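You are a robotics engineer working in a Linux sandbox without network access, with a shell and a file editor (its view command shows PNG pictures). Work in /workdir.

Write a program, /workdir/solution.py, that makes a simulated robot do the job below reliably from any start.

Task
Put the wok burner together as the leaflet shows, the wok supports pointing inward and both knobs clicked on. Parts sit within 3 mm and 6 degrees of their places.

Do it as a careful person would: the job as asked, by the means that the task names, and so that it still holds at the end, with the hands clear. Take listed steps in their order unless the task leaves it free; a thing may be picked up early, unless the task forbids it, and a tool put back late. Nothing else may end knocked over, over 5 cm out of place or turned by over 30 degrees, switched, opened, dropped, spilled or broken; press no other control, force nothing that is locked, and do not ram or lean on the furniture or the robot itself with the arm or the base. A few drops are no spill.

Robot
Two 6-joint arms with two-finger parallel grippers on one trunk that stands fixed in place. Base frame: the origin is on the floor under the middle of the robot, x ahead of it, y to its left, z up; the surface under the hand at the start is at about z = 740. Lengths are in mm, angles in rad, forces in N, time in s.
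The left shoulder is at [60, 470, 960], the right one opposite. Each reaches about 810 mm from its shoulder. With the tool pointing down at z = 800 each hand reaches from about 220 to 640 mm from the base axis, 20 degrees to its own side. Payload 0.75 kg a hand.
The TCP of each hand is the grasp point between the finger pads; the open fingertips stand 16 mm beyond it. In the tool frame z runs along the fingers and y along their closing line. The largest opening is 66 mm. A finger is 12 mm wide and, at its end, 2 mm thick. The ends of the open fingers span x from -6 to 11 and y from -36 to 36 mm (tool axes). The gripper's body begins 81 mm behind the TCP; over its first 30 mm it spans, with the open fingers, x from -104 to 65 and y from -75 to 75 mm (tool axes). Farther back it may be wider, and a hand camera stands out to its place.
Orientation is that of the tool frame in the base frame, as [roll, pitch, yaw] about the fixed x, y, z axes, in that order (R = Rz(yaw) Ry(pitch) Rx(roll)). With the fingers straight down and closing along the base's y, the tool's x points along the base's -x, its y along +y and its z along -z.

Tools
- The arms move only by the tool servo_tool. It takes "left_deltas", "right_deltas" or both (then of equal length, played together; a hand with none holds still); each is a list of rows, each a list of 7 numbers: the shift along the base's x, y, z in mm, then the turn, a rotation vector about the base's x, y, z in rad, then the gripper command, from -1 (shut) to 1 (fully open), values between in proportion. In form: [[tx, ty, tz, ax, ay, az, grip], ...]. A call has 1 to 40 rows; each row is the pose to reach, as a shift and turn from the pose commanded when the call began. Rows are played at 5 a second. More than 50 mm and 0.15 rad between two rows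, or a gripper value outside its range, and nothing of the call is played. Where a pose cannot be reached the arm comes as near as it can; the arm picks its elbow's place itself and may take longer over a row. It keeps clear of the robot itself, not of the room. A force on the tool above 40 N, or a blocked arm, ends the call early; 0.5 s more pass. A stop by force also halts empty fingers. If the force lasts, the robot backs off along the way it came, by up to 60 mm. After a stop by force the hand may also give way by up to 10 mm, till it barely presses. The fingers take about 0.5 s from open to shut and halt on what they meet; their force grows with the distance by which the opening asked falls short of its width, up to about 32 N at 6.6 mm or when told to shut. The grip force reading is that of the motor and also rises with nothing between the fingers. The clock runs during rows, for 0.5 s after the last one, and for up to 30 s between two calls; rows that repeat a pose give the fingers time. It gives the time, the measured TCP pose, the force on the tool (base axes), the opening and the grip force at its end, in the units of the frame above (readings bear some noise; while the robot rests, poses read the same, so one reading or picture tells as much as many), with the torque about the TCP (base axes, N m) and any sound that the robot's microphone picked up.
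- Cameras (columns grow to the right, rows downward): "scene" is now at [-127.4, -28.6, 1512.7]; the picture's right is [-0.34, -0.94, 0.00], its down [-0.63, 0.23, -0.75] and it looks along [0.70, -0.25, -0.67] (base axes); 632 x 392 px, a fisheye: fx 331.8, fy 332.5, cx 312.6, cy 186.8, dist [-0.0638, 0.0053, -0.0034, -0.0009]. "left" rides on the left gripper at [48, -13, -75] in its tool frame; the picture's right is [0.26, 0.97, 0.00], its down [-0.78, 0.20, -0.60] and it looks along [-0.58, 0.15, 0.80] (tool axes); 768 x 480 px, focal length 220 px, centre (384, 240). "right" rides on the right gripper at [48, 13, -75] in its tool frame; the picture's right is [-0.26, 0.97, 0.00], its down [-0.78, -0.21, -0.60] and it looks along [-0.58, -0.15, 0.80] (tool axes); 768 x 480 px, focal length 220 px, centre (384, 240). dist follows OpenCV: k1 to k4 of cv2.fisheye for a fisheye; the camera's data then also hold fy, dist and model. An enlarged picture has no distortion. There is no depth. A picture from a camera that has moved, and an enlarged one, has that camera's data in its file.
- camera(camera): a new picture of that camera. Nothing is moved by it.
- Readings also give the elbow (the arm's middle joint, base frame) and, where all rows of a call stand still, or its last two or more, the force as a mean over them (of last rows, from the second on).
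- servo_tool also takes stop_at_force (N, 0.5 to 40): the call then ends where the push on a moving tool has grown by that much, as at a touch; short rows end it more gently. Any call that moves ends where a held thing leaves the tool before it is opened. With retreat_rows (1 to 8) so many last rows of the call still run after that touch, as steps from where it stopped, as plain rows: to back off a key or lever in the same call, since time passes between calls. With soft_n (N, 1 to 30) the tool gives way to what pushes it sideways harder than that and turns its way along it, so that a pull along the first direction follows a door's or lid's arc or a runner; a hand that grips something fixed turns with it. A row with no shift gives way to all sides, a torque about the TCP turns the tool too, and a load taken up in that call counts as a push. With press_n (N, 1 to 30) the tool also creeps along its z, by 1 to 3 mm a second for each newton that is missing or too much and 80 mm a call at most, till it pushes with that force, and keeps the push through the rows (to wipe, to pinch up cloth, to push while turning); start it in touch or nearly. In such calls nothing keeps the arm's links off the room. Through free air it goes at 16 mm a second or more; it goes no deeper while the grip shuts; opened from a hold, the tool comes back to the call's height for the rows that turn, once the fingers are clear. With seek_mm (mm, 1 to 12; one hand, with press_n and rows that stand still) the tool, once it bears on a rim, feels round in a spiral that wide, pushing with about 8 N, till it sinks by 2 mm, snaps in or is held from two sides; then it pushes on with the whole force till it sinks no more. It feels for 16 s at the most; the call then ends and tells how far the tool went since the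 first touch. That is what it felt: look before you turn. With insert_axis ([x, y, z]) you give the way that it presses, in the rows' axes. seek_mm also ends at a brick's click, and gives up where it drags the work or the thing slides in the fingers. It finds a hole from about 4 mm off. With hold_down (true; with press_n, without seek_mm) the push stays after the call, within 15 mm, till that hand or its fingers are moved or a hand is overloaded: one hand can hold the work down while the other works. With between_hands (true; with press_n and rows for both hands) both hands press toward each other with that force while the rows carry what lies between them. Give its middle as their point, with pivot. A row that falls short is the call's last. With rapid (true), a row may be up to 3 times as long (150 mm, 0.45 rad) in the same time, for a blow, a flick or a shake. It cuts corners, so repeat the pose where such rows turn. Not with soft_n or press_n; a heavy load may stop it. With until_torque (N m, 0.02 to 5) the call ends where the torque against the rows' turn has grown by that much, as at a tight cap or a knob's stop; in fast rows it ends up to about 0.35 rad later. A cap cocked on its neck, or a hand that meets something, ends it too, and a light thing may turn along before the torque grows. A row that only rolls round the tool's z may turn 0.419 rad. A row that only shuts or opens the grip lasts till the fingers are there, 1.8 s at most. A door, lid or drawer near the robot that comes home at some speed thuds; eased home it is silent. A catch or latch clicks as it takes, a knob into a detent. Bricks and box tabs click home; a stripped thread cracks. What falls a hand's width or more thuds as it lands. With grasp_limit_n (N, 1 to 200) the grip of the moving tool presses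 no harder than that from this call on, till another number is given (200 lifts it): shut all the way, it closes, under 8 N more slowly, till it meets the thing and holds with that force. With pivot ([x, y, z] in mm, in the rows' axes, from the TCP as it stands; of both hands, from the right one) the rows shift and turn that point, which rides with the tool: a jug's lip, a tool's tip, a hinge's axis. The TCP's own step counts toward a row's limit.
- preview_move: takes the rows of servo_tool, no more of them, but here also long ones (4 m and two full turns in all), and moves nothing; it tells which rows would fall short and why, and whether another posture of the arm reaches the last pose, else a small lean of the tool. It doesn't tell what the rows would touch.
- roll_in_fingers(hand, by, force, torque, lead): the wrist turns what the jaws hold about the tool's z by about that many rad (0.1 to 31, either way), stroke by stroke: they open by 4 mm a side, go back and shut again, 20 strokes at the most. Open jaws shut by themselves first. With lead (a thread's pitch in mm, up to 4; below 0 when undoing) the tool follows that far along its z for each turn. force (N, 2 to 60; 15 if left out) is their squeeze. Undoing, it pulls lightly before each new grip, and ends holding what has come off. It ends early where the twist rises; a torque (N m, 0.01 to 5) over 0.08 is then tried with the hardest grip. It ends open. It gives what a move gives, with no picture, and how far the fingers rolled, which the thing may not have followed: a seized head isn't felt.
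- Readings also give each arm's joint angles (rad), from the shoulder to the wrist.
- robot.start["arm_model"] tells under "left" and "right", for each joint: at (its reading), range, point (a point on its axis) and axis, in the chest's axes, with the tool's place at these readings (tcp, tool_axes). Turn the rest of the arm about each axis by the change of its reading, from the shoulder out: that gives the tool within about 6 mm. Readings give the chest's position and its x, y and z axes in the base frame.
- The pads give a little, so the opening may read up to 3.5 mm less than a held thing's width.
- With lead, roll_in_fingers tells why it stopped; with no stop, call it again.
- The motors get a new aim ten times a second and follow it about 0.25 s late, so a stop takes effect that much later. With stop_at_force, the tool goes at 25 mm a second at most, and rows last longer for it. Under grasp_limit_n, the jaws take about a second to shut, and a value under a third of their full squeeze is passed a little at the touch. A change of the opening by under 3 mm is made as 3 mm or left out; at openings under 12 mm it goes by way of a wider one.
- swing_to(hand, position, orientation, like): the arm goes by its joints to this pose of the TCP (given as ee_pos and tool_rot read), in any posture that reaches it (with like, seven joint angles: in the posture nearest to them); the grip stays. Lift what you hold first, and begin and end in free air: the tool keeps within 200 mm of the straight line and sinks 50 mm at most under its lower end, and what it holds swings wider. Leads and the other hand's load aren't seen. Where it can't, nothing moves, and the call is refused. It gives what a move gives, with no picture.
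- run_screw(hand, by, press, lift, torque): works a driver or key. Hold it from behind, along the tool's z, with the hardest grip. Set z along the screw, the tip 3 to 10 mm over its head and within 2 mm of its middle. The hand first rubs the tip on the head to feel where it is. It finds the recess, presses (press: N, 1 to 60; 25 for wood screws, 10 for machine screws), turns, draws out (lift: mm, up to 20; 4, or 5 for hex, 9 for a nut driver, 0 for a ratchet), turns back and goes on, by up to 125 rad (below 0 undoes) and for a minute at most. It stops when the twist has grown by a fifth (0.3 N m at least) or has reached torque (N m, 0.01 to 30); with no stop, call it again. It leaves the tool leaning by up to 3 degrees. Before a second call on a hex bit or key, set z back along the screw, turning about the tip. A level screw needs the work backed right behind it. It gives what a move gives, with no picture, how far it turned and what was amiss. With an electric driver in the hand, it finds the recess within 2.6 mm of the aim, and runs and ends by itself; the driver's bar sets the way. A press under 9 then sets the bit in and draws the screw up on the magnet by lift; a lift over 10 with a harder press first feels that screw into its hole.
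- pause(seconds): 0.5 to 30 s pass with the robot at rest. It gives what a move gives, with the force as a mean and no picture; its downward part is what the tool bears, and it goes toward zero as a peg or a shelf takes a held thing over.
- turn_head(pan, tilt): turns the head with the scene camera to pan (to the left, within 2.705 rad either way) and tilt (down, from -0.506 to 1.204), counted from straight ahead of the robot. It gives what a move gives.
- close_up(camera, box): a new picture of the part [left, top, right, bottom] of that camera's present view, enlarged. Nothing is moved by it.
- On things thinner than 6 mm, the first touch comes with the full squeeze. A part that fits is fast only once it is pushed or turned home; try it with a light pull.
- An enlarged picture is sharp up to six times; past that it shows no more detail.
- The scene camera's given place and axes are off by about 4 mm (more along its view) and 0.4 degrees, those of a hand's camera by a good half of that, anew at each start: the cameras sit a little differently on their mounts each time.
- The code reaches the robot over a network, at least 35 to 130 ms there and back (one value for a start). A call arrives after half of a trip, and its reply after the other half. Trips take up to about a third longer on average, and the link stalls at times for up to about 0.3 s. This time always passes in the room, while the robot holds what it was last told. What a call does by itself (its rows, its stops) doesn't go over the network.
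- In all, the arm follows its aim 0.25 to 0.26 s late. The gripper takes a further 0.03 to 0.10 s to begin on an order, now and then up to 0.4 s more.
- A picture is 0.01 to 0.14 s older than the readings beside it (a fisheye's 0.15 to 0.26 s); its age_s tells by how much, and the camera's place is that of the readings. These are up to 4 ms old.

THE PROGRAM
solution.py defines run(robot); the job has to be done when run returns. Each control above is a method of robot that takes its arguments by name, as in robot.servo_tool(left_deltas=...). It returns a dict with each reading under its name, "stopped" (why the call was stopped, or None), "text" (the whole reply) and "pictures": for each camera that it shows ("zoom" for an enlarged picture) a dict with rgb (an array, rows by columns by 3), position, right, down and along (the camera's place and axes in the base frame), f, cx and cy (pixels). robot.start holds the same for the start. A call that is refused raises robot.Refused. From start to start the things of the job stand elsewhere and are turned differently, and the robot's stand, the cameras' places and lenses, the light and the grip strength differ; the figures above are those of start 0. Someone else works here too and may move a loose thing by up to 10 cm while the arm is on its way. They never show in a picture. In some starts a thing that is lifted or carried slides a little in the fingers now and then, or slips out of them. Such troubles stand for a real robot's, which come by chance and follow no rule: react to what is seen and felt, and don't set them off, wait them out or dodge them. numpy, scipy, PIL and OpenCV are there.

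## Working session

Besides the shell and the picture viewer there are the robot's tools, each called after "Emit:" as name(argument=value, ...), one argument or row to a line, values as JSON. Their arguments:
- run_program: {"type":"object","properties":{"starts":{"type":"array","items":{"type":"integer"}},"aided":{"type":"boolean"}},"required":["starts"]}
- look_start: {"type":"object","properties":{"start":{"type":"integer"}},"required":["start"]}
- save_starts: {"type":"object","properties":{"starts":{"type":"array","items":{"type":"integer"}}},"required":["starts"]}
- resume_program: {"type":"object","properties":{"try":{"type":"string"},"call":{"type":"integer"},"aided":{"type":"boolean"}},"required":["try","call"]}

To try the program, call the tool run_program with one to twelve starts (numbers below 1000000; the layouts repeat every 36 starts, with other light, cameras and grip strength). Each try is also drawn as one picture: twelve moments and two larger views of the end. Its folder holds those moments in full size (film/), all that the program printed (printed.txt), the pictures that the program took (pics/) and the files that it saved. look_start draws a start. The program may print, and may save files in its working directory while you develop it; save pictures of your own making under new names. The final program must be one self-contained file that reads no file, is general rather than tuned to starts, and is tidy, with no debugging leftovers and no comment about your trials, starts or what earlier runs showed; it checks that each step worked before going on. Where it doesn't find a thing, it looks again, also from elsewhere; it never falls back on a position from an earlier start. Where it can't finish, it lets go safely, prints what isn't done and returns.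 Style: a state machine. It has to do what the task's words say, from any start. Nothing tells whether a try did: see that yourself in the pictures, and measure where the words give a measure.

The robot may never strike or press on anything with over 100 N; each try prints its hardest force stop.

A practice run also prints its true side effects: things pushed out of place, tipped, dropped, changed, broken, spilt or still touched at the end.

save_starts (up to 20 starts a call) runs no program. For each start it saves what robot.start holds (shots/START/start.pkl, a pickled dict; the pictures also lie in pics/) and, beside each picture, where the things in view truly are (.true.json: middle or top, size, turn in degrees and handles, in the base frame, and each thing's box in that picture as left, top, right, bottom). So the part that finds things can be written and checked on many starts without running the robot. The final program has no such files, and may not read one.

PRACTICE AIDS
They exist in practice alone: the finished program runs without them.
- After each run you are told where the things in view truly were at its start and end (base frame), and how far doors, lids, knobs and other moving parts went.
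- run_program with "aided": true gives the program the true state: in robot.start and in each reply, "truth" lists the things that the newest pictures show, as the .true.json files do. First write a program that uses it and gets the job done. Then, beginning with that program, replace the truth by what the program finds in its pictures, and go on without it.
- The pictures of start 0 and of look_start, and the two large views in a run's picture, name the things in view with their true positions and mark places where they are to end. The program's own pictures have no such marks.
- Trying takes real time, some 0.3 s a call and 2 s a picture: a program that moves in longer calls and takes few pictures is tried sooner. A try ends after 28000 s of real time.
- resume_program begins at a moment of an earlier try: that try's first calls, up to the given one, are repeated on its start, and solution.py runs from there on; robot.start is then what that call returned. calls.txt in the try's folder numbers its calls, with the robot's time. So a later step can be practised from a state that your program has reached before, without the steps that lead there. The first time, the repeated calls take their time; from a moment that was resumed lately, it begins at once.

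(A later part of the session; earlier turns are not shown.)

```bash
cd /workdir && cp solution.py final_044.py && rm -rf src_044 && cp -r src src_044 && sed -n 1,470p solution.py
```

```text
"""Puts the wok burner together: drip pan, burner head, caps, wind ring, wok supports and knobs.

Every part has a small geometric model, whose contours are fitted to the pictures. The scene camera finds the frame
and the loose parts. The hands' cameras then guide each grip and each placing, and show how the arms' readings err.
The job itself is the state machine Builder, at the end of the file. Lengths are in mm and angles in rad."""

import collections
import contextlib
import dataclasses
import functools
import itertools
import math

import cv2
import numpy as np
from scipy.spatial import ConvexHull
from scipy.spatial.transform import Rotation

cv2.setNumThreads(1)

UP = np.array([0.0, 0.0, 1.0])
DEG = math.pi / 180


# ---------------------------------------------------------------- rigid motions

def rot(vector):
    return cv2.Rodrigues(np.asarray(vector, float))[0]


def rotvec(matrix):
    return Rotation.from_matrix(matrix[:3, :3]).as_rotvec()


def pose(place=(0, 0, 0), turn=np.eye(3)):
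    """A rigid motion, or one for each of many turns."""
    T = np.zeros(np.shape(turn)[:-2] + (4, 4))
    T[..., :3, :3], T[..., :3, 3], T[..., 3, 3] = turn, place, 1
    return T


def upright(x, y, z, yaw=0.0):
    return pose((x, y, z), rot(UP * yaw))


def inv(T):
    return pose(-T[:3, :3].T @ T[:3, 3], T[:3, :3].T)


def apply(T, points):
    return np.asarray(points, float) @ T[:3, :3].T + T[:3, 3]


def shifted(T, shift):
    T = T.copy()
    T[..., :3, 3] += shift
    return T


def twist(pivot, shift, turn):
    """The motion that turns about the pivot and then shifts."""
    R = rot(turn)
    return pose(pivot - R @ pivot + shift, R)


def norm(v):
    return float(np.linalg.norm(v))


def unit(v):
    v = np.asarray(v, float)
    return v / np.maximum(np.linalg.norm(v, axis=-1, keepdims=True), 1e-12)


def wrap(angle, period=2 * math.pi):
    return (angle + period / 2) % period - period / 2


def yaw_of(T):
    return math.atan2(T[1, 0] - T[0, 1], T[0, 0] + T[1, 1])


def angle_between(a, b):
    return math.atan2(norm(np.cross(a, b)), float(np.dot(a, b)))


# ---------------------------------------------------------------- shapes

BLUE, BRASS, RED, BLACK, STEEL, WHITE, GREY = range(7)


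class Shape:
    """A rigid body made of convex blocks and of bodies turned about upright axes."""

    def __init__(self, step=2.0, faint=False):
        self.step = step
        self.faint = faint                 # coloured like the table, so known by its edges alone
        self.edges = np.zeros((0, 13))     # point, tangent, the two face normals, paint
        self.cones = np.zeros((0, 7))      # x, y, r0, z0, r1, z1, paint
        self.planes = []                   # the faces of each block
        self.extent = 0.0                  # how far it reaches from its origin

    def _add_edges(self, points, tangents, first, second, paint):
        columns = [np.broadcast_to(c, points.shape) for c in (points, tangents, first, second)]
        self.edges = np.vstack([self.edges, np.c_[np.hstack(columns), np.full(len(points), paint)]])

    def block(self, corners, paint, drawn=True):
        corners = np.asarray(corners, float)
        hull = ConvexHull(corners)
        self.extent = max(self.extent, *np.linalg.norm(corners, axis=1))
        self.planes.append(np.unique(hull.equations.round(5), axis=0))
        for i, neighbours in enumerate(hull.neighbors if drawn else ()):
            for k, j in enumerate(neighbours):
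                first, second = hull.equations[[i, j], :3]
                if j > i and first @ second < 0.999:
                    a, b = corners[np.delete(hull.simplices[i], k)]
                    count = int(norm(b - a) / self.step)
                    along = (np.arange(count)[:, None] + 0.5) / max(count, 1)
                    self._add_edges(a + along * (b - a), unit(b - a), first, second, paint)
        return self

    def box(self, xs, ys, zs, paint, at=np.eye(4), bevel=0.0, drawn=True):
        corners = np.array(list(itertools.product(xs, ys, zs)), float)
        if bevel:
            inward = np.sign(corners.mean(0) - corners) * bevel
            corners = np.vstack([corners + inward * (1 - axis) for axis in np.eye(3)])
        return self.block(apply(at, corners), paint, drawn)

    def turned(self, profile, paint, x=0.0, y=0.0):
        """The profile lists (radius, height) upward along the outside."""
        profile = np.array(profile, float)
        self.extent = max(self.extent, *np.linalg.norm(profile, axis=1) + math.hypot(x, y))
        run = unit(np.diff(profile, axis=0))
        normals = np.c_[run[:, 1], -run[:, 0]]
        for a, b in zip(profile, profile[1:]):
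            self.cones = np.vstack([self.cones, [x, y, *a, *b, paint]])
        closed = np.allclose(profile[0], profile[-1])
        for i in range(0 if closed else 1, len(profile) - 1):
            radius, z = profile[i]
            count = int(np.clip(2 * math.pi * radius / self.step, 20, 180))
            angles = np.arange(count) * 2 * math.pi / count
            out = np.c_[np.cos(angles), np.sin(angles), np.zeros(count)]
            faces = [out * n[0] + UP * n[1] for n in (normals[i - 1], normals[i])]
            self._add_edges(out * radius + [x, y, z], np.cross(UP, out), *faces, paint)
        return self

    def outline(self, eye):
        """Points on the contours as seen from the eye, before any hiding.

        Gives points, tangents, outward directions, paints and which are silhouettes."""
        e = self.edges
        sight = unit(eye - e[:, :3])
        first, second = (sight * e[:, 6:9]).sum(1), (sight * e[:, 9:12]).sum(1)
        sharp = (e[:, 6:9] * e[:, 9:12]).sum(1) < 0.8
        rim = first * second < 0
        keep = rim | (sharp & (np.minimum(first, second) > 0.1))
        rows = [np.c_[e[keep, :6], e[keep, 6:9] + e[keep, 9:12], e[keep, 12], rim[keep]]]
        for x, y, r0, z0, r1, z1, paint in self.cones:
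            length = math.hypot(r1 - r0, z1 - z0)
            count = int(length / self.step)
            far = math.hypot(eye[0] - x, eye[1] - y)
            if z1 <= z0 or count == 0 or far < 1e-6:
                continue
            cosine = (r0 + (r1 - r0) * (eye[2] - z0) / (z1 - z0)) / far
            if abs(cosine) >= 1:
                continue
            along = (np.arange(count)[:, None] + 0.5) / count
            for side in (-1, 1):
                angle = math.atan2(eye[1] - y, eye[0] - x) + side * math.acos(cosine)
                out = np.array([math.cos(angle), math.sin(angle), 0.0])
                a, b = out * r0 + [x, y, z0], out * r1 + [x, y, z1]
                rest = np.r_[(b - a) / length, out, paint, 1]
                rows.append(np.c_[a + along * (b - a), np.tile(rest, (count, 1))])
        rows = np.vstack(rows)
        return rows[:, :3], rows[:, 3:6], rows[:, 6:9], rows[:, 9].astype(int), rows[:, 10] > 0

    def first_hit(self, eye, points):
        """How far each ray from the eye gets, as a share of the way to its point."""
        ray = points - eye
        hit = np.full(len(points), np.inf)
        with np.errstate(divide="ignore", invalid="ignore"):
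            for planes in self.planes:
                rate = ray @ planes[:, :3].T
                share = -(planes[:, :3] @ eye + planes[:, 3]) / rate
                enter = np.where(rate < 0, share, 0).max(1)
                leave = np.where(rate >= 0, share, np.inf).min(1)
                hit = np.where((enter < leave) & (enter > 0), np.minimum(hit, enter), hit)
            if len(self.cones):
                x, y, r0, z0, r1, z1, _ = self.cones.T
                dx, dy, dz = ray.T[:, :, None]
                ex, ey = eye[0] - x, eye[1] - y
                flat = z0 == z1
                slope = np.where(flat, 0, (r1 - r0) / (z1 - z0))
                at_eye = r0 + slope * (eye[2] - z0)
                a = dx * dx + dy * dy - (slope * dz) ** 2
                b = dx * ex + dy * ey - slope * dz * at_eye
                root = np.sqrt(b * b - a * (ex * ex + ey * ey - at_eye ** 2))
                for share in ((-b - root) / a, (-b + root) / a):
                    z = eye[2] + share * dz
                    ok = ~flat & (share > 0) & ((z - z0) * (z - z1) <= 0)
                    hit = np.minimum(hit, np.where(ok, share, np.inf).min(1))
                share = (z0 - eye[2]) / dz
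                radius = np.hypot(ex + share * dx, ey + share * dy)
                ok = flat & (share > 0) & ((radius - r0) * (radius - r1) <= 0)
                hit = np.minimum(hit, np.where(ok, share, np.inf).min(1))
        return hit


# ---------------------------------------------------------------- pictures

def ramp(x, low, high):
    return np.clip((x - low) / (high - low), 0, 1)


def likeness(rgb, paint):
    """How much each colour, taken relative to the table's, looks like the paint (0 to 1)."""
    r, g, b = np.moveaxis(np.log(rgb + 0.04), -1, 0)
    light = (r + g + b) / 3
    cold, ruddy = b - (r + g) / 2, r - g
    plain = ramp(np.abs(cold - 0.15), 0.55, 0.35) * ramp(np.abs(ruddy + 0.04), 0.35, 0.2)
    if paint == BLUE:
        return ramp(b - r, 0.18, 0.38) * ramp(light, -0.2, -0.45)
    if paint == BRASS:
        return ramp(-cold, 0.2, 0.5) * ramp(ruddy, 0.6, 0.45)
    if paint == RED:
        return ramp(ruddy, 0.12, 0.3) * ramp(g - b, 0.5, 0.3)
    if paint == BLACK:
        return ramp(light, -0.85, -1.25) * ramp(np.abs(cold - 0.1), 0.65, 0.4) * ramp(ruddy, 0.45, 0.3)
    if paint == WHITE:
        return plain * ramp(light, -1.0, -0.6)
    return plain * ramp(light, -1.7, -1.2)


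class View:
    """One picture, with its camera's pose as the robot reads it."""

    def __init__(self, picture, white):
        self.image = picture["rgb"].astype(np.float32) / np.asarray(white, np.float32)
        axes = np.array([picture["right"], picture["down"], picture["along"]], float).T
        self.pose = pose(picture["position"], Rotation.from_matrix(axes).as_matrix())
        self.f = picture["f"]
        self.centre = np.array([picture["cx"], picture["cy"]]) - 0.5
        self.dist = picture.get("dist") if picture.get("model") == "fisheye" else None
        self.size = np.array(self.image.shape[1::-1])
        self.blurred, self.maps = {}, {}
        self.clear = np.ones(self.image.shape[:2], np.float32)

    @property
    def eye(self):
        return self.pose[:3, 3]

    def project(self, points):
        q = (np.asarray(points, float) - self.eye) @ self.pose[:3, :3]
        flat = q[..., :2] / np.maximum(q[..., 2:], 1.0)
        if self.dist is not None:
            radius = np.linalg.norm(flat, axis=-1, keepdims=True) + 1e-9
            angle = np.arctan(radius)
            flat *= angle / radius * np.polyval([*self.dist[::-1], 1], angle ** 2)
        return flat * self.f + self.centre

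    def rays(self, pixels):
        flat = (np.asarray(pixels, float) - self.centre) / self.f
        return np.concatenate([flat, np.ones_like(flat[..., :1])], -1) @ self.pose[:3, :3].T

    def on_plane(self, pixels, z):
        rays = self.rays(pixels)
        return self.eye + rays * (z - self.eye[2]) / rays[..., 2:]

    def shows(self, pixels, margin=0):
        return ((pixels >= margin) & (pixels <= self.size - 1 - margin)).all(-1)

    def sample(self, pixels, blur=0.7):
        if blur not in self.blurred:
            self.blurred[blur] = cv2.GaussianBlur(self.image, (0, 0), blur)
        grid = np.ascontiguousarray(pixels, np.float32)
        return cv2.remap(self.blurred[blur], grid, None, cv2.INTER_LINEAR, borderMode=cv2.BORDER_REPLICATE)

    def screen(self, bodies):
        """Notes which pixels the bodies cover."""
        width, height = self.size // 4
        pixels = np.stack(np.meshgrid(np.arange(width), np.arange(height)), -1).reshape(-1, 2) * 4 + 1.5
        rays = unit(self.rays(pixels))
        clear = np.ones(len(pixels), np.float32)
        for shape, T in bodies:
            near = np.linalg.norm(np.cross(rays, T[:3, 3] - self.eye), axis=1) < shape.extent
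            clear[near] *= shape.first_hit(apply(inv(T), self.eye), apply(inv(T), self.eye + 2000 * rays[near])) > 1
        self.clear *= cv2.resize(cv2.erode(clear.reshape(height, width), None), tuple(map(int, self.size)))

    def map(self, paint, blur):
        """The likeness to a paint or, with none, the strength of edges by twice their direction."""
        blur = 2 ** (round(2 * math.log2(max(blur, 0.7))) / 2)
        if (paint, blur) not in self.maps:
            if paint is None:
                logs = np.log(cv2.GaussianBlur(self.image, (0, 0), max(0.8, blur / 3)) + 0.1)
                slope = (cv2.Sobel(logs, -1, 1, 0) + 1j * cv2.Sobel(logs, -1, 0, 1)) / 8 * max(1.2, blur / 3)
                doubled = (slope ** 2).mean(2)
                doubled = doubled / (np.abs(doubled) + 0.015 ** 2)
                plane = np.dstack([doubled.real, doubled.imag])
            else:
                plane = likeness(cv2.GaussianBlur(self.image, (0, 0), 0.7), paint)
            self.maps[paint, blur] = cv2.GaussianBlur(plane.astype(np.float32), (0, 0), blur)
        return self.maps[paint, blur]


def lookup(plane, pixels):
    """Values at a table of pixels; nought outside the picture."""
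    return cv2.remap(plane, np.ascontiguousarray(pixels, np.float32), None, cv2.INTER_LINEAR)


class Contour:
    """The visible contour points of some bodies in one view, and the picture's edges near them."""

    def __init__(self, view, bodies, screens=(), creases=False):
        eye = view.eye
        pieces = []
        for shape, T in bodies:
            points, tangents, outward, paints, rims = shape.outline(apply(inv(T), eye))
            pieces.append((apply(T, points), tangents @ T[:3, :3].T, outward @ T[:3, :3].T, paints, rims))
        points, tangents, outward, paints, rims = map(np.concatenate, zip(*pieces))
        normals = np.cross(tangents, unit(points - eye))
        keep = (np.linalg.norm(normals, axis=1) > 0.2) & view.shows(view.project(points), 3)
        keep &= ((points - eye) @ view.pose[:3, 2] > 15) & (rims | creases)
        normals = unit(normals) * np.sign((normals * outward).sum(1) + 1e-9)[:, None]
        points, normals, paints, rims, outward = (a[keep] for a in (points, normals, paints, rims, outward))
        probes = points + 0.25 * np.where(rims[:, None], normals, unit(outward))
        keep = np.ones(len(points), bool)
        for number, (shape, T) in enumerate((*screens, *bodies)):
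            back = inv(T)
            hits = shape.first_hit(apply(back, eye), apply(back, probes[keep]))
            if number >= len(screens) and not shape.faint:
                rims[keep] &= np.isinf(hits)
            keep[keep] = hits > 1
        self.view = view
        self.points, self.normals, self.paints, self.rims = (a[keep] for a in (points, normals, paints, rims))
        self.pixels = view.project(self.points)
        plane = self.normals @ view.pose[:3, :2]
        self.across = unit(plane)
        self.gain = view.f / np.linalg.norm(plane, axis=1) / ((self.points - eye) @ view.pose[:3, 2])

    def search(self, reach, count=3):
        """Looks across the contour for edges, up to reach pixels away; keeps the likeliest."""
        if not len(self.points):
            self.offsets = self.merits = np.zeros((0, count))
            return self
        stride = 1 if reach <= 14 else 2 if reach <= 32 else 4
        steps = np.arange(-int(reach / stride) - 4, int(reach / stride) + 5) * stride
        grid = self.pixels[:, None] + steps[None, :, None] * self.across[:, None]
        side = self.across[:, None, ::-1] * [1.5 * stride, -1.5 * stride]
        line = sum(self.view.sample(grid + k * side, 0.7 * stride) for k in (-1, 0, 1)) / 3
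        slope = np.linalg.norm(line[:, 2:] - line[:, :-2], axis=2)
        level = np.linalg.norm(line[:, 1:-1], axis=2) + 0.25
        before, here, after = slope[:, 1:-3], slope[:, 2:-2], slope[:, 3:-1]
        merit = ramp(here / level[:, 2:-2], 0.015, 0.09) * ((here >= before) & (here > after))
        for paint in np.unique(self.paints):
            rows = self.paints == paint
            like = likeness(line[rows], paint)
            outside = np.minimum(like[:, 6:], like[:, 5:-1])
            if paint == BLACK:
                like = likeness(0.65 * line[rows], paint)      # it may have a sheen
            inside = np.maximum(like[:, :-6], like[:, 1:-5])
            if paint in (BLUE, BRASS, RED, BLACK):
                fits = np.where(self.rims[rows, None], inside * (1 - 0.8 * outside), 0.6 * inside * outside)
            else:
                fits = 0.2 + 0.8 * inside if paint == STEEL else inside
            if paint == BLACK:            # where it shines, it is still darker than what lies behind it
                rise = np.log((line[rows, 6:] + 0.04) / (line[rows, :-6] + 0.04)).max(2)
                dim = likeness(0.45 * line[rows, :-6], paint) * ramp(rise, 0.12, 0.35)
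                fits = np.maximum(fits, dim * self.rims[rows, None])
            merit[rows] *= fits
        merit *= self.view.shows(grid[:, 3:-3], 2)
        places = steps[3:-3] + stride * 0.5 * (before - after) / np.minimum(before - 2 * here + after, -1e-6)
        best = np.argsort(-merit * (1 - 0.3 * np.abs(steps[3:-3]) / reach), axis=1)[:, :count]
        self.offsets = np.take_along_axis(places, best, 1)
        self.merits = np.take_along_axis(merit, best, 1)
        return self

    def jacobian(self, pivot):
        """Pixels across the contour for a shift of the bodies and a turn about the pivot."""
        return np.c_[self.normals, np.cross(self.points - pivot, self.normals)] * self.gain[:, None]


def agreement(offsets, merits, expected, width):
    """For each contour point the edge that agrees best with the expected offset, and its weight."""
    weights = merits / (1 + ((offsets - expected[:, None]) / width) ** 2) ** 2
    best = weights.argmax(1)[:, None]
    return np.take_along_axis(offsets, best, 1)[:, 0], np.take_along_axis(weights, best, 1)[:, 0]


def scan(view, shape, poses, span, step):
    """Slides each pose level by up to span; gives the one that fits the picture best, and its score."""
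    marks = np.arange(-int(span / step), int(span / step) + 1) * step
    shifts = np.array([(x, y, 0.0) for x in marks for y in marks if math.hypot(x, y) <= span + step / 2])
    best, top = poses[0], 0.0
    for T in poses:
        contour = Contour(view, [(shape, T)], creases=shape.faint)
        rows = np.flatnonzero(contour.paints != STEEL)
        rows = rows[::len(rows) // 150 + 1]
        if len(rows) < 12:
            continue
        points, across, paint = contour.points[rows], contour.across[rows], contour.paints[rows[0]]
        blur = 0.45 * step * float(np.median(contour.gain))
        pixels = view.project(points + shifts[:, None])
        weights = lookup(view.clear, pixels)
        if shape.faint:
            doubled = np.c_[across[:, 0] ** 2 - across[:, 1] ** 2, 2 * across[:, 0] * across[:, 1]]
            merits = (lookup(view.map(None, blur), pixels) * doubled).sum(2)
        else:
            plane, aside = view.map(paint, blur), across * (1 + 1.6 * blur)
            merits = lookup(plane, pixels - aside) * (1 - lookup(plane, pixels + aside))
        scores = (merits * weights).sum(1) / np.maximum(weights.sum(1), 0.6 * len(rows))
        if scores.max() > top:
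            best, top = shifted(T, shifts[scores.argmax()]), float(scores.max())
    return best, top


Match = collections.namedtuple("Match", "motion information quality count")


def best_of(fits):
    return max(fits, key=lambda found: found.quality)


def fit(view, bodies, pivot, covariance, reaches, screens=(), motion=np.eye(4)):
    """Moves the bodies until their contours lie on the picture's edges.

    The covariance is that of their shift and their turn about the pivot; each reach (mm) is one round's."""
    prior = np.linalg.inv(covariance)
    faint, step = bodies[0][0].faint, bodies[0][0].step
    for reach in reaches:
        contour = Contour(view, [(shape, motion @ T) for shape, T in bodies], screens, faint or reach < 1.3)
        if len(contour.points) < 8:
            return Match(motion, np.zeros((6, 6)), 0.0, 0)
        gain = float(np.median(contour.gain))
        contour.search(max(reach * gain, 3))
        centre = apply(motion, pivot)
        J, gone, x = contour.jacobian(centre), np.r_[centre - pivot, rotvec(motion)], np.zeros(6)
        for width in np.maximum(np.geomspace(0.7, 0.2, 6) * reach * gain, 0.8):
            offsets, weights = agreement(contour.offsets, contour.merits, J @ x, width)
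            weights = weights * step / 5 / (0.4 * width ** 2 + (0.05 * gain) ** 2)
            information = J.T @ (J * weights[:, None])
            x = np.linalg.solve(information + prior, J.T @ (weights * offsets) - prior @ gone)
        motion = twist(centre, x[:3], x[3:]) @ motion
    judged = contour.rims | faint
    weights = agreement(contour.offsets, contour.merits, J @ x, max(0.7 * gain, 1.5))[1]
    return Match(motion, information, float(weights[judged].sum() / max(judged.sum(), 22)), int(judged.sum()))


def search(view, bodies, pivot, covariance, starts, screens=(), keep=4):
    """Fits roughly from each of the starting motions and finely from the likeliest; gives the best match."""
    def fit_from(start, reaches):
        moved = [(shape, start @ T) for shape, T in bodies]
        match = fit(view, moved, apply(start, pivot), covariance, reaches, screens)
        return match._replace(motion=match.motion @ start)

    def judged(match):
        """A pose that hides itself proves little."""
        return match._replace(quality=match.quality * min(match.count / usual, 1))

    rough = [fit_from(start, (3.5,)) for start in starts]
    usual = max(0.7 * np.median([match.count for match in rough]), 1)
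    likeliest = sorted(map(judged, rough), key=lambda match: -match.quality)[:keep]
    return best_of(judged(fit_from(match.motion, (2.5, 1.2, 0.8))) for match in likeliest)


def spread(level, height, tilt, yaw):
    """A covariance for a shift (mm) and a turn (degrees)."""
    return np.diag(np.array([level, level, height, tilt * DEG, tilt * DEG, yaw * DEG]) ** 2)


# ---------------------------------------------------------------- the parts (mm, z up from their feet)
```

```bash
cd /workdir && sed -n 470,655p solution.py; cat src/f_eyes.py | grep -v '# dev$'
```

```text
# ---------------------------------------------------------------- the parts (mm, z up from their feet)

POST, PEG_FOOT, RAIL_TOP = 90.0, 71.5, 25.0
STEM_X, STEM_Y, KNOB_FOOT = -124.0, 34.0, 33.5
PIN_CIRCLE, PIN_FOOT = 46.0, 38.9
PLATFORM_FRONT, PLATFORM_TOP = 183.0, 101.0


def frame_shape():
    s = Shape(3.0)
    for k in range(4):
        side = upright(0, 0, 0, k * math.pi / 2)
        corner = side @ upright(POST, POST, 0, math.pi / 4)
        s.box((-10.75, 10.75), (-10.75, 10.75), (1.2, 71.3), BLUE, corner, bevel=1.0)
        s.box((-5.95, 5.95), (-5.95, 5.95), (70, 90), BLUE, corner)
        s.box((84.1, 95.9), (-88, 88), (14, 24.8), BLUE, side)
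        s.box((87.5, 93.5), (-6, 6), (24, 34), BLUE, side, drawn=False)
    s.box((-112, 88), (-6.5, 6.5), (13.9, 24.3), BLUE)
    s.box((-6.2, 6.2), (-88, 88), (13.9, 24.3), BLUE)
    s.turned([(8.9, 24), (8.9, 55.3), (6.9, 57.3), (0, 57.3)], BRASS)
    s.box((-137.8, -110.3), (-54.8, 54.8), (0, 31.3), BRASS, bevel=1.8)
    for y in (-STEM_Y, STEM_Y):
        s.turned([(3.5, 31), (3.5, 46.2), (2.5, 47.2), (0, 47.2)], STEEL, STEM_X, y)
    return s


def finger_shape(gap, grown=0.0):
    s = Shape(2.0)
    g = grown
    for side in (-1, 1):
        def at(rows):
            return [(x, side * (gap / 2 + y), z) for x, y, z in rows]
        tip = [(x, y, 16 + g) for x in (-1.5 - g, 8.4 + g) for y in (0, 1.2 + g)]
        neck = [(x, y, -45) for x in (-21.2 - g, 22 + g) for y in (4.75, 22.7 + g)]
        bulge = [(21 + (10 + g) * math.cos(a), y, -54 + (10 + g) * math.sin(a))
                 for a in np.arange(8) * math.pi / 4 for y in (4, 24)]
        s.block(at(tip + neck), BLACK)
        s.block(at(bulge + [(-22, 4, -45), (-26, 4, -60), (-26, 24, -60)]), BLACK, drawn=False)
        s.block(at(itertools.product((-24, 24), (4, 26), (-58, -85))), BLACK, drawn=False)
    return s


def cap_shape(radius):
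    return Shape(1.5).turned([(0, 0), (radius - 0.1, 0), (radius - 0.1, 17.8), (radius + 2, 17.8), (radius + 2, 23.4),
                              (radius + 0.5, 24.9), (0, 24.9)], BRASS)


def knob_shape(paint):
    return Shape(1.5).turned([(0, 0), (15.7, 0), (15.7, 20.1), (13.8, 22), (0, 22)], paint)


def support_shape():
    """The arm points along -x."""
    s = Shape(1.5).turned([(0, 0), (15, 0), (15, 32.5), (13.5, 34), (0, 34)], BLACK)
    corners = (-12, 20.2), (-12, 33.9), (-64, 27.6), (-64, 21.2)
    return s.block([(x, y, z) for y in (-4.25, 4.25) for x, z in corners], BLACK)


def head_shape():
    s = Shape(2.0).turned([(0, 0), (16, 0), (16, 38), (0, 38)], BLACK)
    s.turned([(8, 38), (8, 53.4), (6.5, 54.9), (0, 54.9)], STEEL)
    for k in range(6):
        spoke = upright(0, 0, 0, k * math.pi / 3)
        x, y, _ = apply(spoke, (PIN_CIRCLE, 0, 0))
        s.box((10, 40), (-5.6, 5.6), (27.7, 37.6), BLACK, spoke)
        s.turned([(0, 28.8), (11, 28.8), (11, 38), (0, 38)], BLACK, x, y)
        s.turned([(6, 38), (6, 53.4), (4.5, 54.9), (0, 54.9)], STEEL, x, y)
    return s


def pan_shape():
    return Shape(3.0, True).turned([(9.7, 0), (72, 0), (78, 18), (74.9, 18), (69, 2.9), (9.7, 2.9), (9.7, 0)], WHITE)


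def ring_shape():
    return Shape(3.0, True).turned([(84.5, 0), (87, 0), (87, 60), (84.5, 60), (84.5, 0)], GREY)


def leaflet_shape():
    """An A3 board that leans back, seen from the middle of its foot."""
    s = Shape(8.0, True).box((0, 4), (-210, 210), (0, 297), WHITE, pose(turn=rot((0, 23 * DEG, 0))))
    return s.box((20, 130), (-200, 200), (0, 40), WHITE, drawn=False)


def surroundings_shape():
    """What to keep clear of round the worktop, seen from the frame: the wall, the side table and its load."""
    s = Shape().box((460, 520), (-700, 700), (0, 600), WHITE, drawn=False)
    s.box((10, 460), (-800, -538), (0, 128), WHITE, drawn=False)
    return s.box((110, 460), (-800, -620), (0, 350), WHITE, drawn=False)


def platform_shape():
    """The robot's own platform and the feet of its arms, seen from the base axis at the worktop's height."""
    s = Shape().box((0, PLATFORM_FRONT), (-700, 700), (0, PLATFORM_TOP), BLACK, drawn=False)
    for y in (-470, 470):
        s.turned([(85, 0), (85, 145), (63, 145), (63, 185), (48, 185), (48, 290), (0, 290)], BLACK, 60, y)
    return s


@dataclasses.dataclass(eq=False)
class Kind:
    name: str
    shape: Shape
    count: int = 1
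    height: float = 0.0
    radius: float = 0.0       # of the circle that it takes up on the table
    turns: int = 0            # how often it looks the same in a full turn; 0 if round
    entry: float = 0.0        # how high above its seat it meets what takes it
    weight: float = 0.0       # N
    width: float = 0.0        # between the fingers
    holds: tuple = ()         # ways to grip it, the safest first: at what height, and how far beyond the TCP
    wall: float = 0.0         # the radius of the wall that is gripped, if it is not taken across its middle
    slant: float = 0.0        # of that wall
    tumbles: tuple = ()       # how it may come to lie after a fall: degrees about x, then about y
    axes: tuple = (0, 180)    # the headings (degrees) at which it is then gripped

    def yaws(self, step):
        period = 2 * math.pi / self.turns if self.turns else step
        return np.arange(round(period / step)) * step

    def heights(self, T):
        """Its lowest and its highest point at a pose."""
        z = apply(T, self.shape.edges[:, :3])[:, 2]
        return z.min(), z.max()

    def rests(self):
        """The poses in which it can lie on a level surface, with its middle over the origin. The first is upright."""
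        turns = Rotation.from_euler("xy", [(0, 0), *self.tumbles], degrees=True).as_matrix()
        poses = [pose(turn=R) @ pose(-UP * self.height / 2) for R in turns]
        return [shifted(T, -UP * self.heights(T)[0]) for T in poses]


FRAME = Kind("frame", frame_shape(), height=90, radius=145, turns=1)
LEAFLET = Kind("leaflet", leaflet_shape(), height=275, radius=250, turns=1)
SURROUNDINGS = Kind("surroundings", surroundings_shape(), radius=800)
PLATFORM = Kind("platform", platform_shape(), radius=800)
PAN = Kind("drip pan", pan_shape(), height=18, radius=78, entry=32.3, weight=1.0,
           width=3, holds=((13, 9.5),), wall=74.5, slant=21 * DEG)
HEAD = Kind("burner head", head_shape(), height=55, radius=57, turns=6, entry=29.3, weight=1.8,
            width=16, holds=((51, 9.5),), tumbles=((39.6, 0),), axes=(90, 270))
LARGE_CAP = Kind("large cap", cap_shape(15), height=25, radius=17, entry=16, weight=0.5,
                 width=34, holds=((20, 4), (21, 11), (22.5, 12)), tumbles=((0, 83), (0, 180)))
SMALL_CAP = Kind("small cap", cap_shape(11), count=6, height=25, radius=13, entry=16, weight=0.3,
                 width=26, holds=((20, 4), (21, 11), (22.5, 12)), tumbles=((0, 83), (0, 180)))
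RING = Kind("wind ring", ring_shape(), height=60, radius=87, entry=10, weight=1.5,
            width=2.5, holds=((49, 4),), wall=85.7)
SUPPORT = Kind("wok support", support_shape(), count=4, height=34, radius=65, turns=1, entry=18, weight=0.7,
               width=30, holds=((24, 4), (28, 11)),
               tumbles=((0, -23), (90, -10), (-90, -10), (180, 0)), axes=(0, 180, 80, 100, 260, 280))
RED_KNOB, BLACK_KNOB = (Kind(name, knob_shape(paint), height=22, radius=16, entry=14, weight=0.1,
                             width=31, holds=((12, 7.5), (16, 11), (19, 12)), tumbles=((0, 90),))
                        for name, paint in (("red knob", RED), ("black knob", BLACK)))
CAPS, KNOBS = (LARGE_CAP, SMALL_CAP), (RED_KNOB, BLACK_KNOB)
SNUG = (SUPPORT, *KNOBS)
STEPS = (PAN, HEAD, LARGE_CAP, SMALL_CAP, RING, SUPPORT, RED_KNOB, BLACK_KNOB)    # in the leaflet's order


class Thing:
    def __init__(self, kind, T):
        self.kind, self.pose = kind, T
        self.seat = None                  # the number of its seat, once it is in place
        self.drawn = None, None           # its heights as last drawn into a relief

    @property
    def middle(self):
        return apply(self.pose, UP * self.kind.height / 2)

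    @property
    def tilt(self):
        return angle_between(self.pose[:3, 2], UP)

    @property
    def stands(self):
        return self.tilt < 3 * DEG

    @property
    def body(self):
        return self.kind.shape, self.pose

    def bounds(self, margin):
        """Points round it, to aim a camera by."""
        radius, angles = self.kind.radius + margin, np.arange(8) * math.pi / 4
        return apply(self.pose, [(radius * math.cos(a), radius * math.sin(a), z)
                                 for a in angles for z in (-margin / 2, self.kind.height + margin / 2)])



# ---------------------------------------------------------------- the cameras

TABLE = 740.0


def table_colour(view, middle, half):
    """The colour of the bare table round a place, from a view with untouched colours."""
    marks = np.linspace(-half, half, 40)
    pixels = view.project([[(middle[0] + x, middle[1] + y, TABLE) for x in marks] for y in marks])
    colours = view.sample(pixels)[lookup(view.clear, pixels) > 0.9]
    light = colours.sum(1)
    low, high = np.percentile(light, (50, 85))
    return colours[(light >= low) & (light <= high)].mean(0)


def enlargement(lens, points):
    """The box of a camera's picture that takes in the points."""
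    pixels = np.clip(lens.project(points), 0, lens.size - 1)
    low, high = pixels.min(0), pixels.max(0)
    shape = lens.size if lens.dist is None else np.full(2, lens.size.min())
    half = shape / 2 * np.clip(((high - low) / shape).max(), 0.17, 0.99)
    middle = np.clip((low + high) / 2, half, lens.size - half)
    return np.r_[middle - half, middle + half].tolist()


class HandCamera:
    """Takes a hand's pictures, and learns from what they show where the hand really is."""

    def __init__(self, arm):
        self.arm = arm
        self.lens = View(arm.robot.start["pictures"][arm.side], (1, 1, 1))
        self.given = inv(arm.read) @ self.lens.pose                   # its place on the tool as the robot reads both
        self.mount = self.given                                       # and as it really is
        self.taken = 1
        self.white = np.ones(3)
        self.brightest = arm.robot.start["pictures"][arm.side]["rgb"]
        self.last_joints = arm.joints

    @property
    def fingers(self):
        return finger_shape(self.arm.gap, 1.0), self.arm.tool

    def take(self, points=None):
        """A new picture, enlarged to take in the points if there are any."""
        arm = self.arm
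        if points is None:
            picture = arm.robot.camera(camera=arm.side)["pictures"][arm.side]
        else:
            self.lens.pose = arm.tool @ self.mount
            picture = arm.robot.close_up(camera=arm.side, box=enlargement(self.lens, points))["pictures"]["zoom"]
        view = View(picture, self.white)
        self.steady(view)
        view.pose = arm.tool @ self.mount
        view.screen([self.fingers])
        view.image /= np.clip(np.percentile(view.image[::6, ::6].mean(2), 85), 0.45, 1.1)
        travel = min(norm(arm.joints - self.last_joints), 1.0)
        arm.doubt = arm.doubt + np.diag((CREEP + DRIFT * travel) ** 2)
        self.last_joints = arm.joints
        return view

    def steady(self, view):
        """The camera's place is read with less noise than the tool's, so it stands in for that."""
        change = inv(self.arm.read @ self.given) @ view.pose
        if norm(change[:3, 3]) < 3:
            self.taken = min(self.taken + 1, 20)
            self.given = self.given @ pose(change[:3, 3] / self.taken, rot(rotvec(change) / self.taken))
        self.arm.read = view.pose @ inv(self.given)

    def adjust(self, place):
        """Takes the table's colour from round a place, and the camera's true mount from the open fingers."""
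        picture = self.arm.robot.camera(camera=self.arm.side)["pictures"][self.arm.side]
        view = View(picture, (1, 1, 1))
        view.screen([self.fingers])
        self.white = table_colour(view, place, 150)
        self.brightest = np.maximum(self.brightest, picture["rgb"])       # of all that is dark, only the fingers stay
        view = View({**picture, "rgb": self.brightest}, self.white)
        view.pose, axes = self.given, np.kron(np.eye(2), self.given[:3, :3])
        starts = [pose(axes[:3, :3] @ shift) for shift in itertools.product((-3, 0, 3), (-3, 0, 3), (-5, 0, 5))]
        covariance = axes @ spread(2, 3.5, 0.2, 0.2) @ axes.T
        match = search(view, [(finger_shape(self.arm.gap), np.eye(4))], view.eye, covariance, starts)
        if match.quality > 0.5:
            self.mount = inv(match.motion) @ self.given

    def locate(self, view, thing, looseness, screens=(), span=0.0, yaws=(0.0,), least=0.4, riders=()):
        """Fits the thing, with any that ride on it, and shares the difference between its pose and the arm's errors."""
        arm, pivot, shape = self.arm, thing.middle, thing.kind.shape
        bodies, screens = [thing.body, *(rider.body for rider in riders)], [self.fingers, *screens]
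        J = arm.jacobian(pivot)
        covariance = J @ arm.doubt @ J.T + looseness
        starts, step = [np.eye(4)], max(2.5, span / 12)
        if span:
            found = scan(view, shape, [twist(thing.middle, 0, UP * yaw) @ thing.pose for yaw in yaws], span, step)[0]
            starts.append(found @ inv(thing.pose))
        reaches = 2 * step, step, 1.2, 0.8
        match = best_of(fit(view, bodies, pivot, covariance, reaches, screens, start) for start in starts)
        glimpse = thing.kind is FRAME and match.count < 80          # a single rail would fit in many places
        if match.quality < (0.5 if span else 0.35) and not glimpse:
            doubt = arm.doubt + np.diag((MISREADING / 3) ** 2)
            wider = J @ doubt @ J.T + looseness
            asides = itertools.product((-9, -4.5, 0, 4.5, 9), repeat=2)
            starts = starts[1:] + [pose(view.pose[:3, :2] @ aside) for aside in asides]
            other = search(view, bodies, pivot, wider, starts, screens)
            if other.quality > match.quality + 0.15:
                match, covariance, arm.doubt = other, wider, doubt
        if match.quality < least:
            return 0.0
        weights = np.linalg.solve(covariance, np.r_[apply(match.motion, pivot) - pivot, rotvec(match.motion)])
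        moved = twist(pivot, *np.split(looseness @ weights, 2))
        tool = moved @ inv(match.motion) @ arm.tool
        arm.offset = arm.offset - (arm.doubt @ J.T @ weights)[6:]
        arm.errors = arm.errors + arm.solve(tool) - arm.joints
        blend = covariance + np.linalg.inv(match.information + 1e-6 * np.eye(6))
        arm.doubt = arm.doubt - arm.doubt @ J.T @ np.linalg.solve(blend, J @ arm.doubt)
        view.pose = arm.tool @ self.mount
        thing.pose = moved @ thing.pose
        return match.quality

    def measure(self, view, kind, grasp, screens=()):
        """How a held part lies in the fingers: the tool's pose in the part's frame, and how well that fits.

        If it is not where it was, it may have slid down, swung about the line between the pads, or sagged."""
        tool = self.arm.tool
        part, pivot = tool @ inv(grasp), apply(tool, PINCH)
        bodies, screens = [(kind.shape, part)], [self.fingers, *screens]
        best = fit(view, bodies, pivot, spread(0.8, 0.8, 1.2, 1.2), (2, 1.2, 0.8), screens)
        if best.quality < 0.6:
            starts = [twist(pivot, -UP * slide, tool[:3, 1] * swing * DEG)
                      for slide in (0, 4, 8, -3) for swing in (0, -7, 7, -14, 14, -22, 22)]
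            if kind.wall:
                sags = itertools.product((-8, -4, 4, 8), (-6, 0, 6), (0,))
                starts += [twist(pivot, 0, tool[:3, :3] @ sag * DEG) for sag in sags]
            other = search(view, bodies, pivot, spread(1.5, 2, 3, 3), starts, screens)
            best = other if other.quality > best.quality + 0.15 else best
        return inv(best.motion @ part) @ tool, best.quality
```

```bash
cd /workdir && cmp solution.py final_044.py
```

```text
(no output)
```

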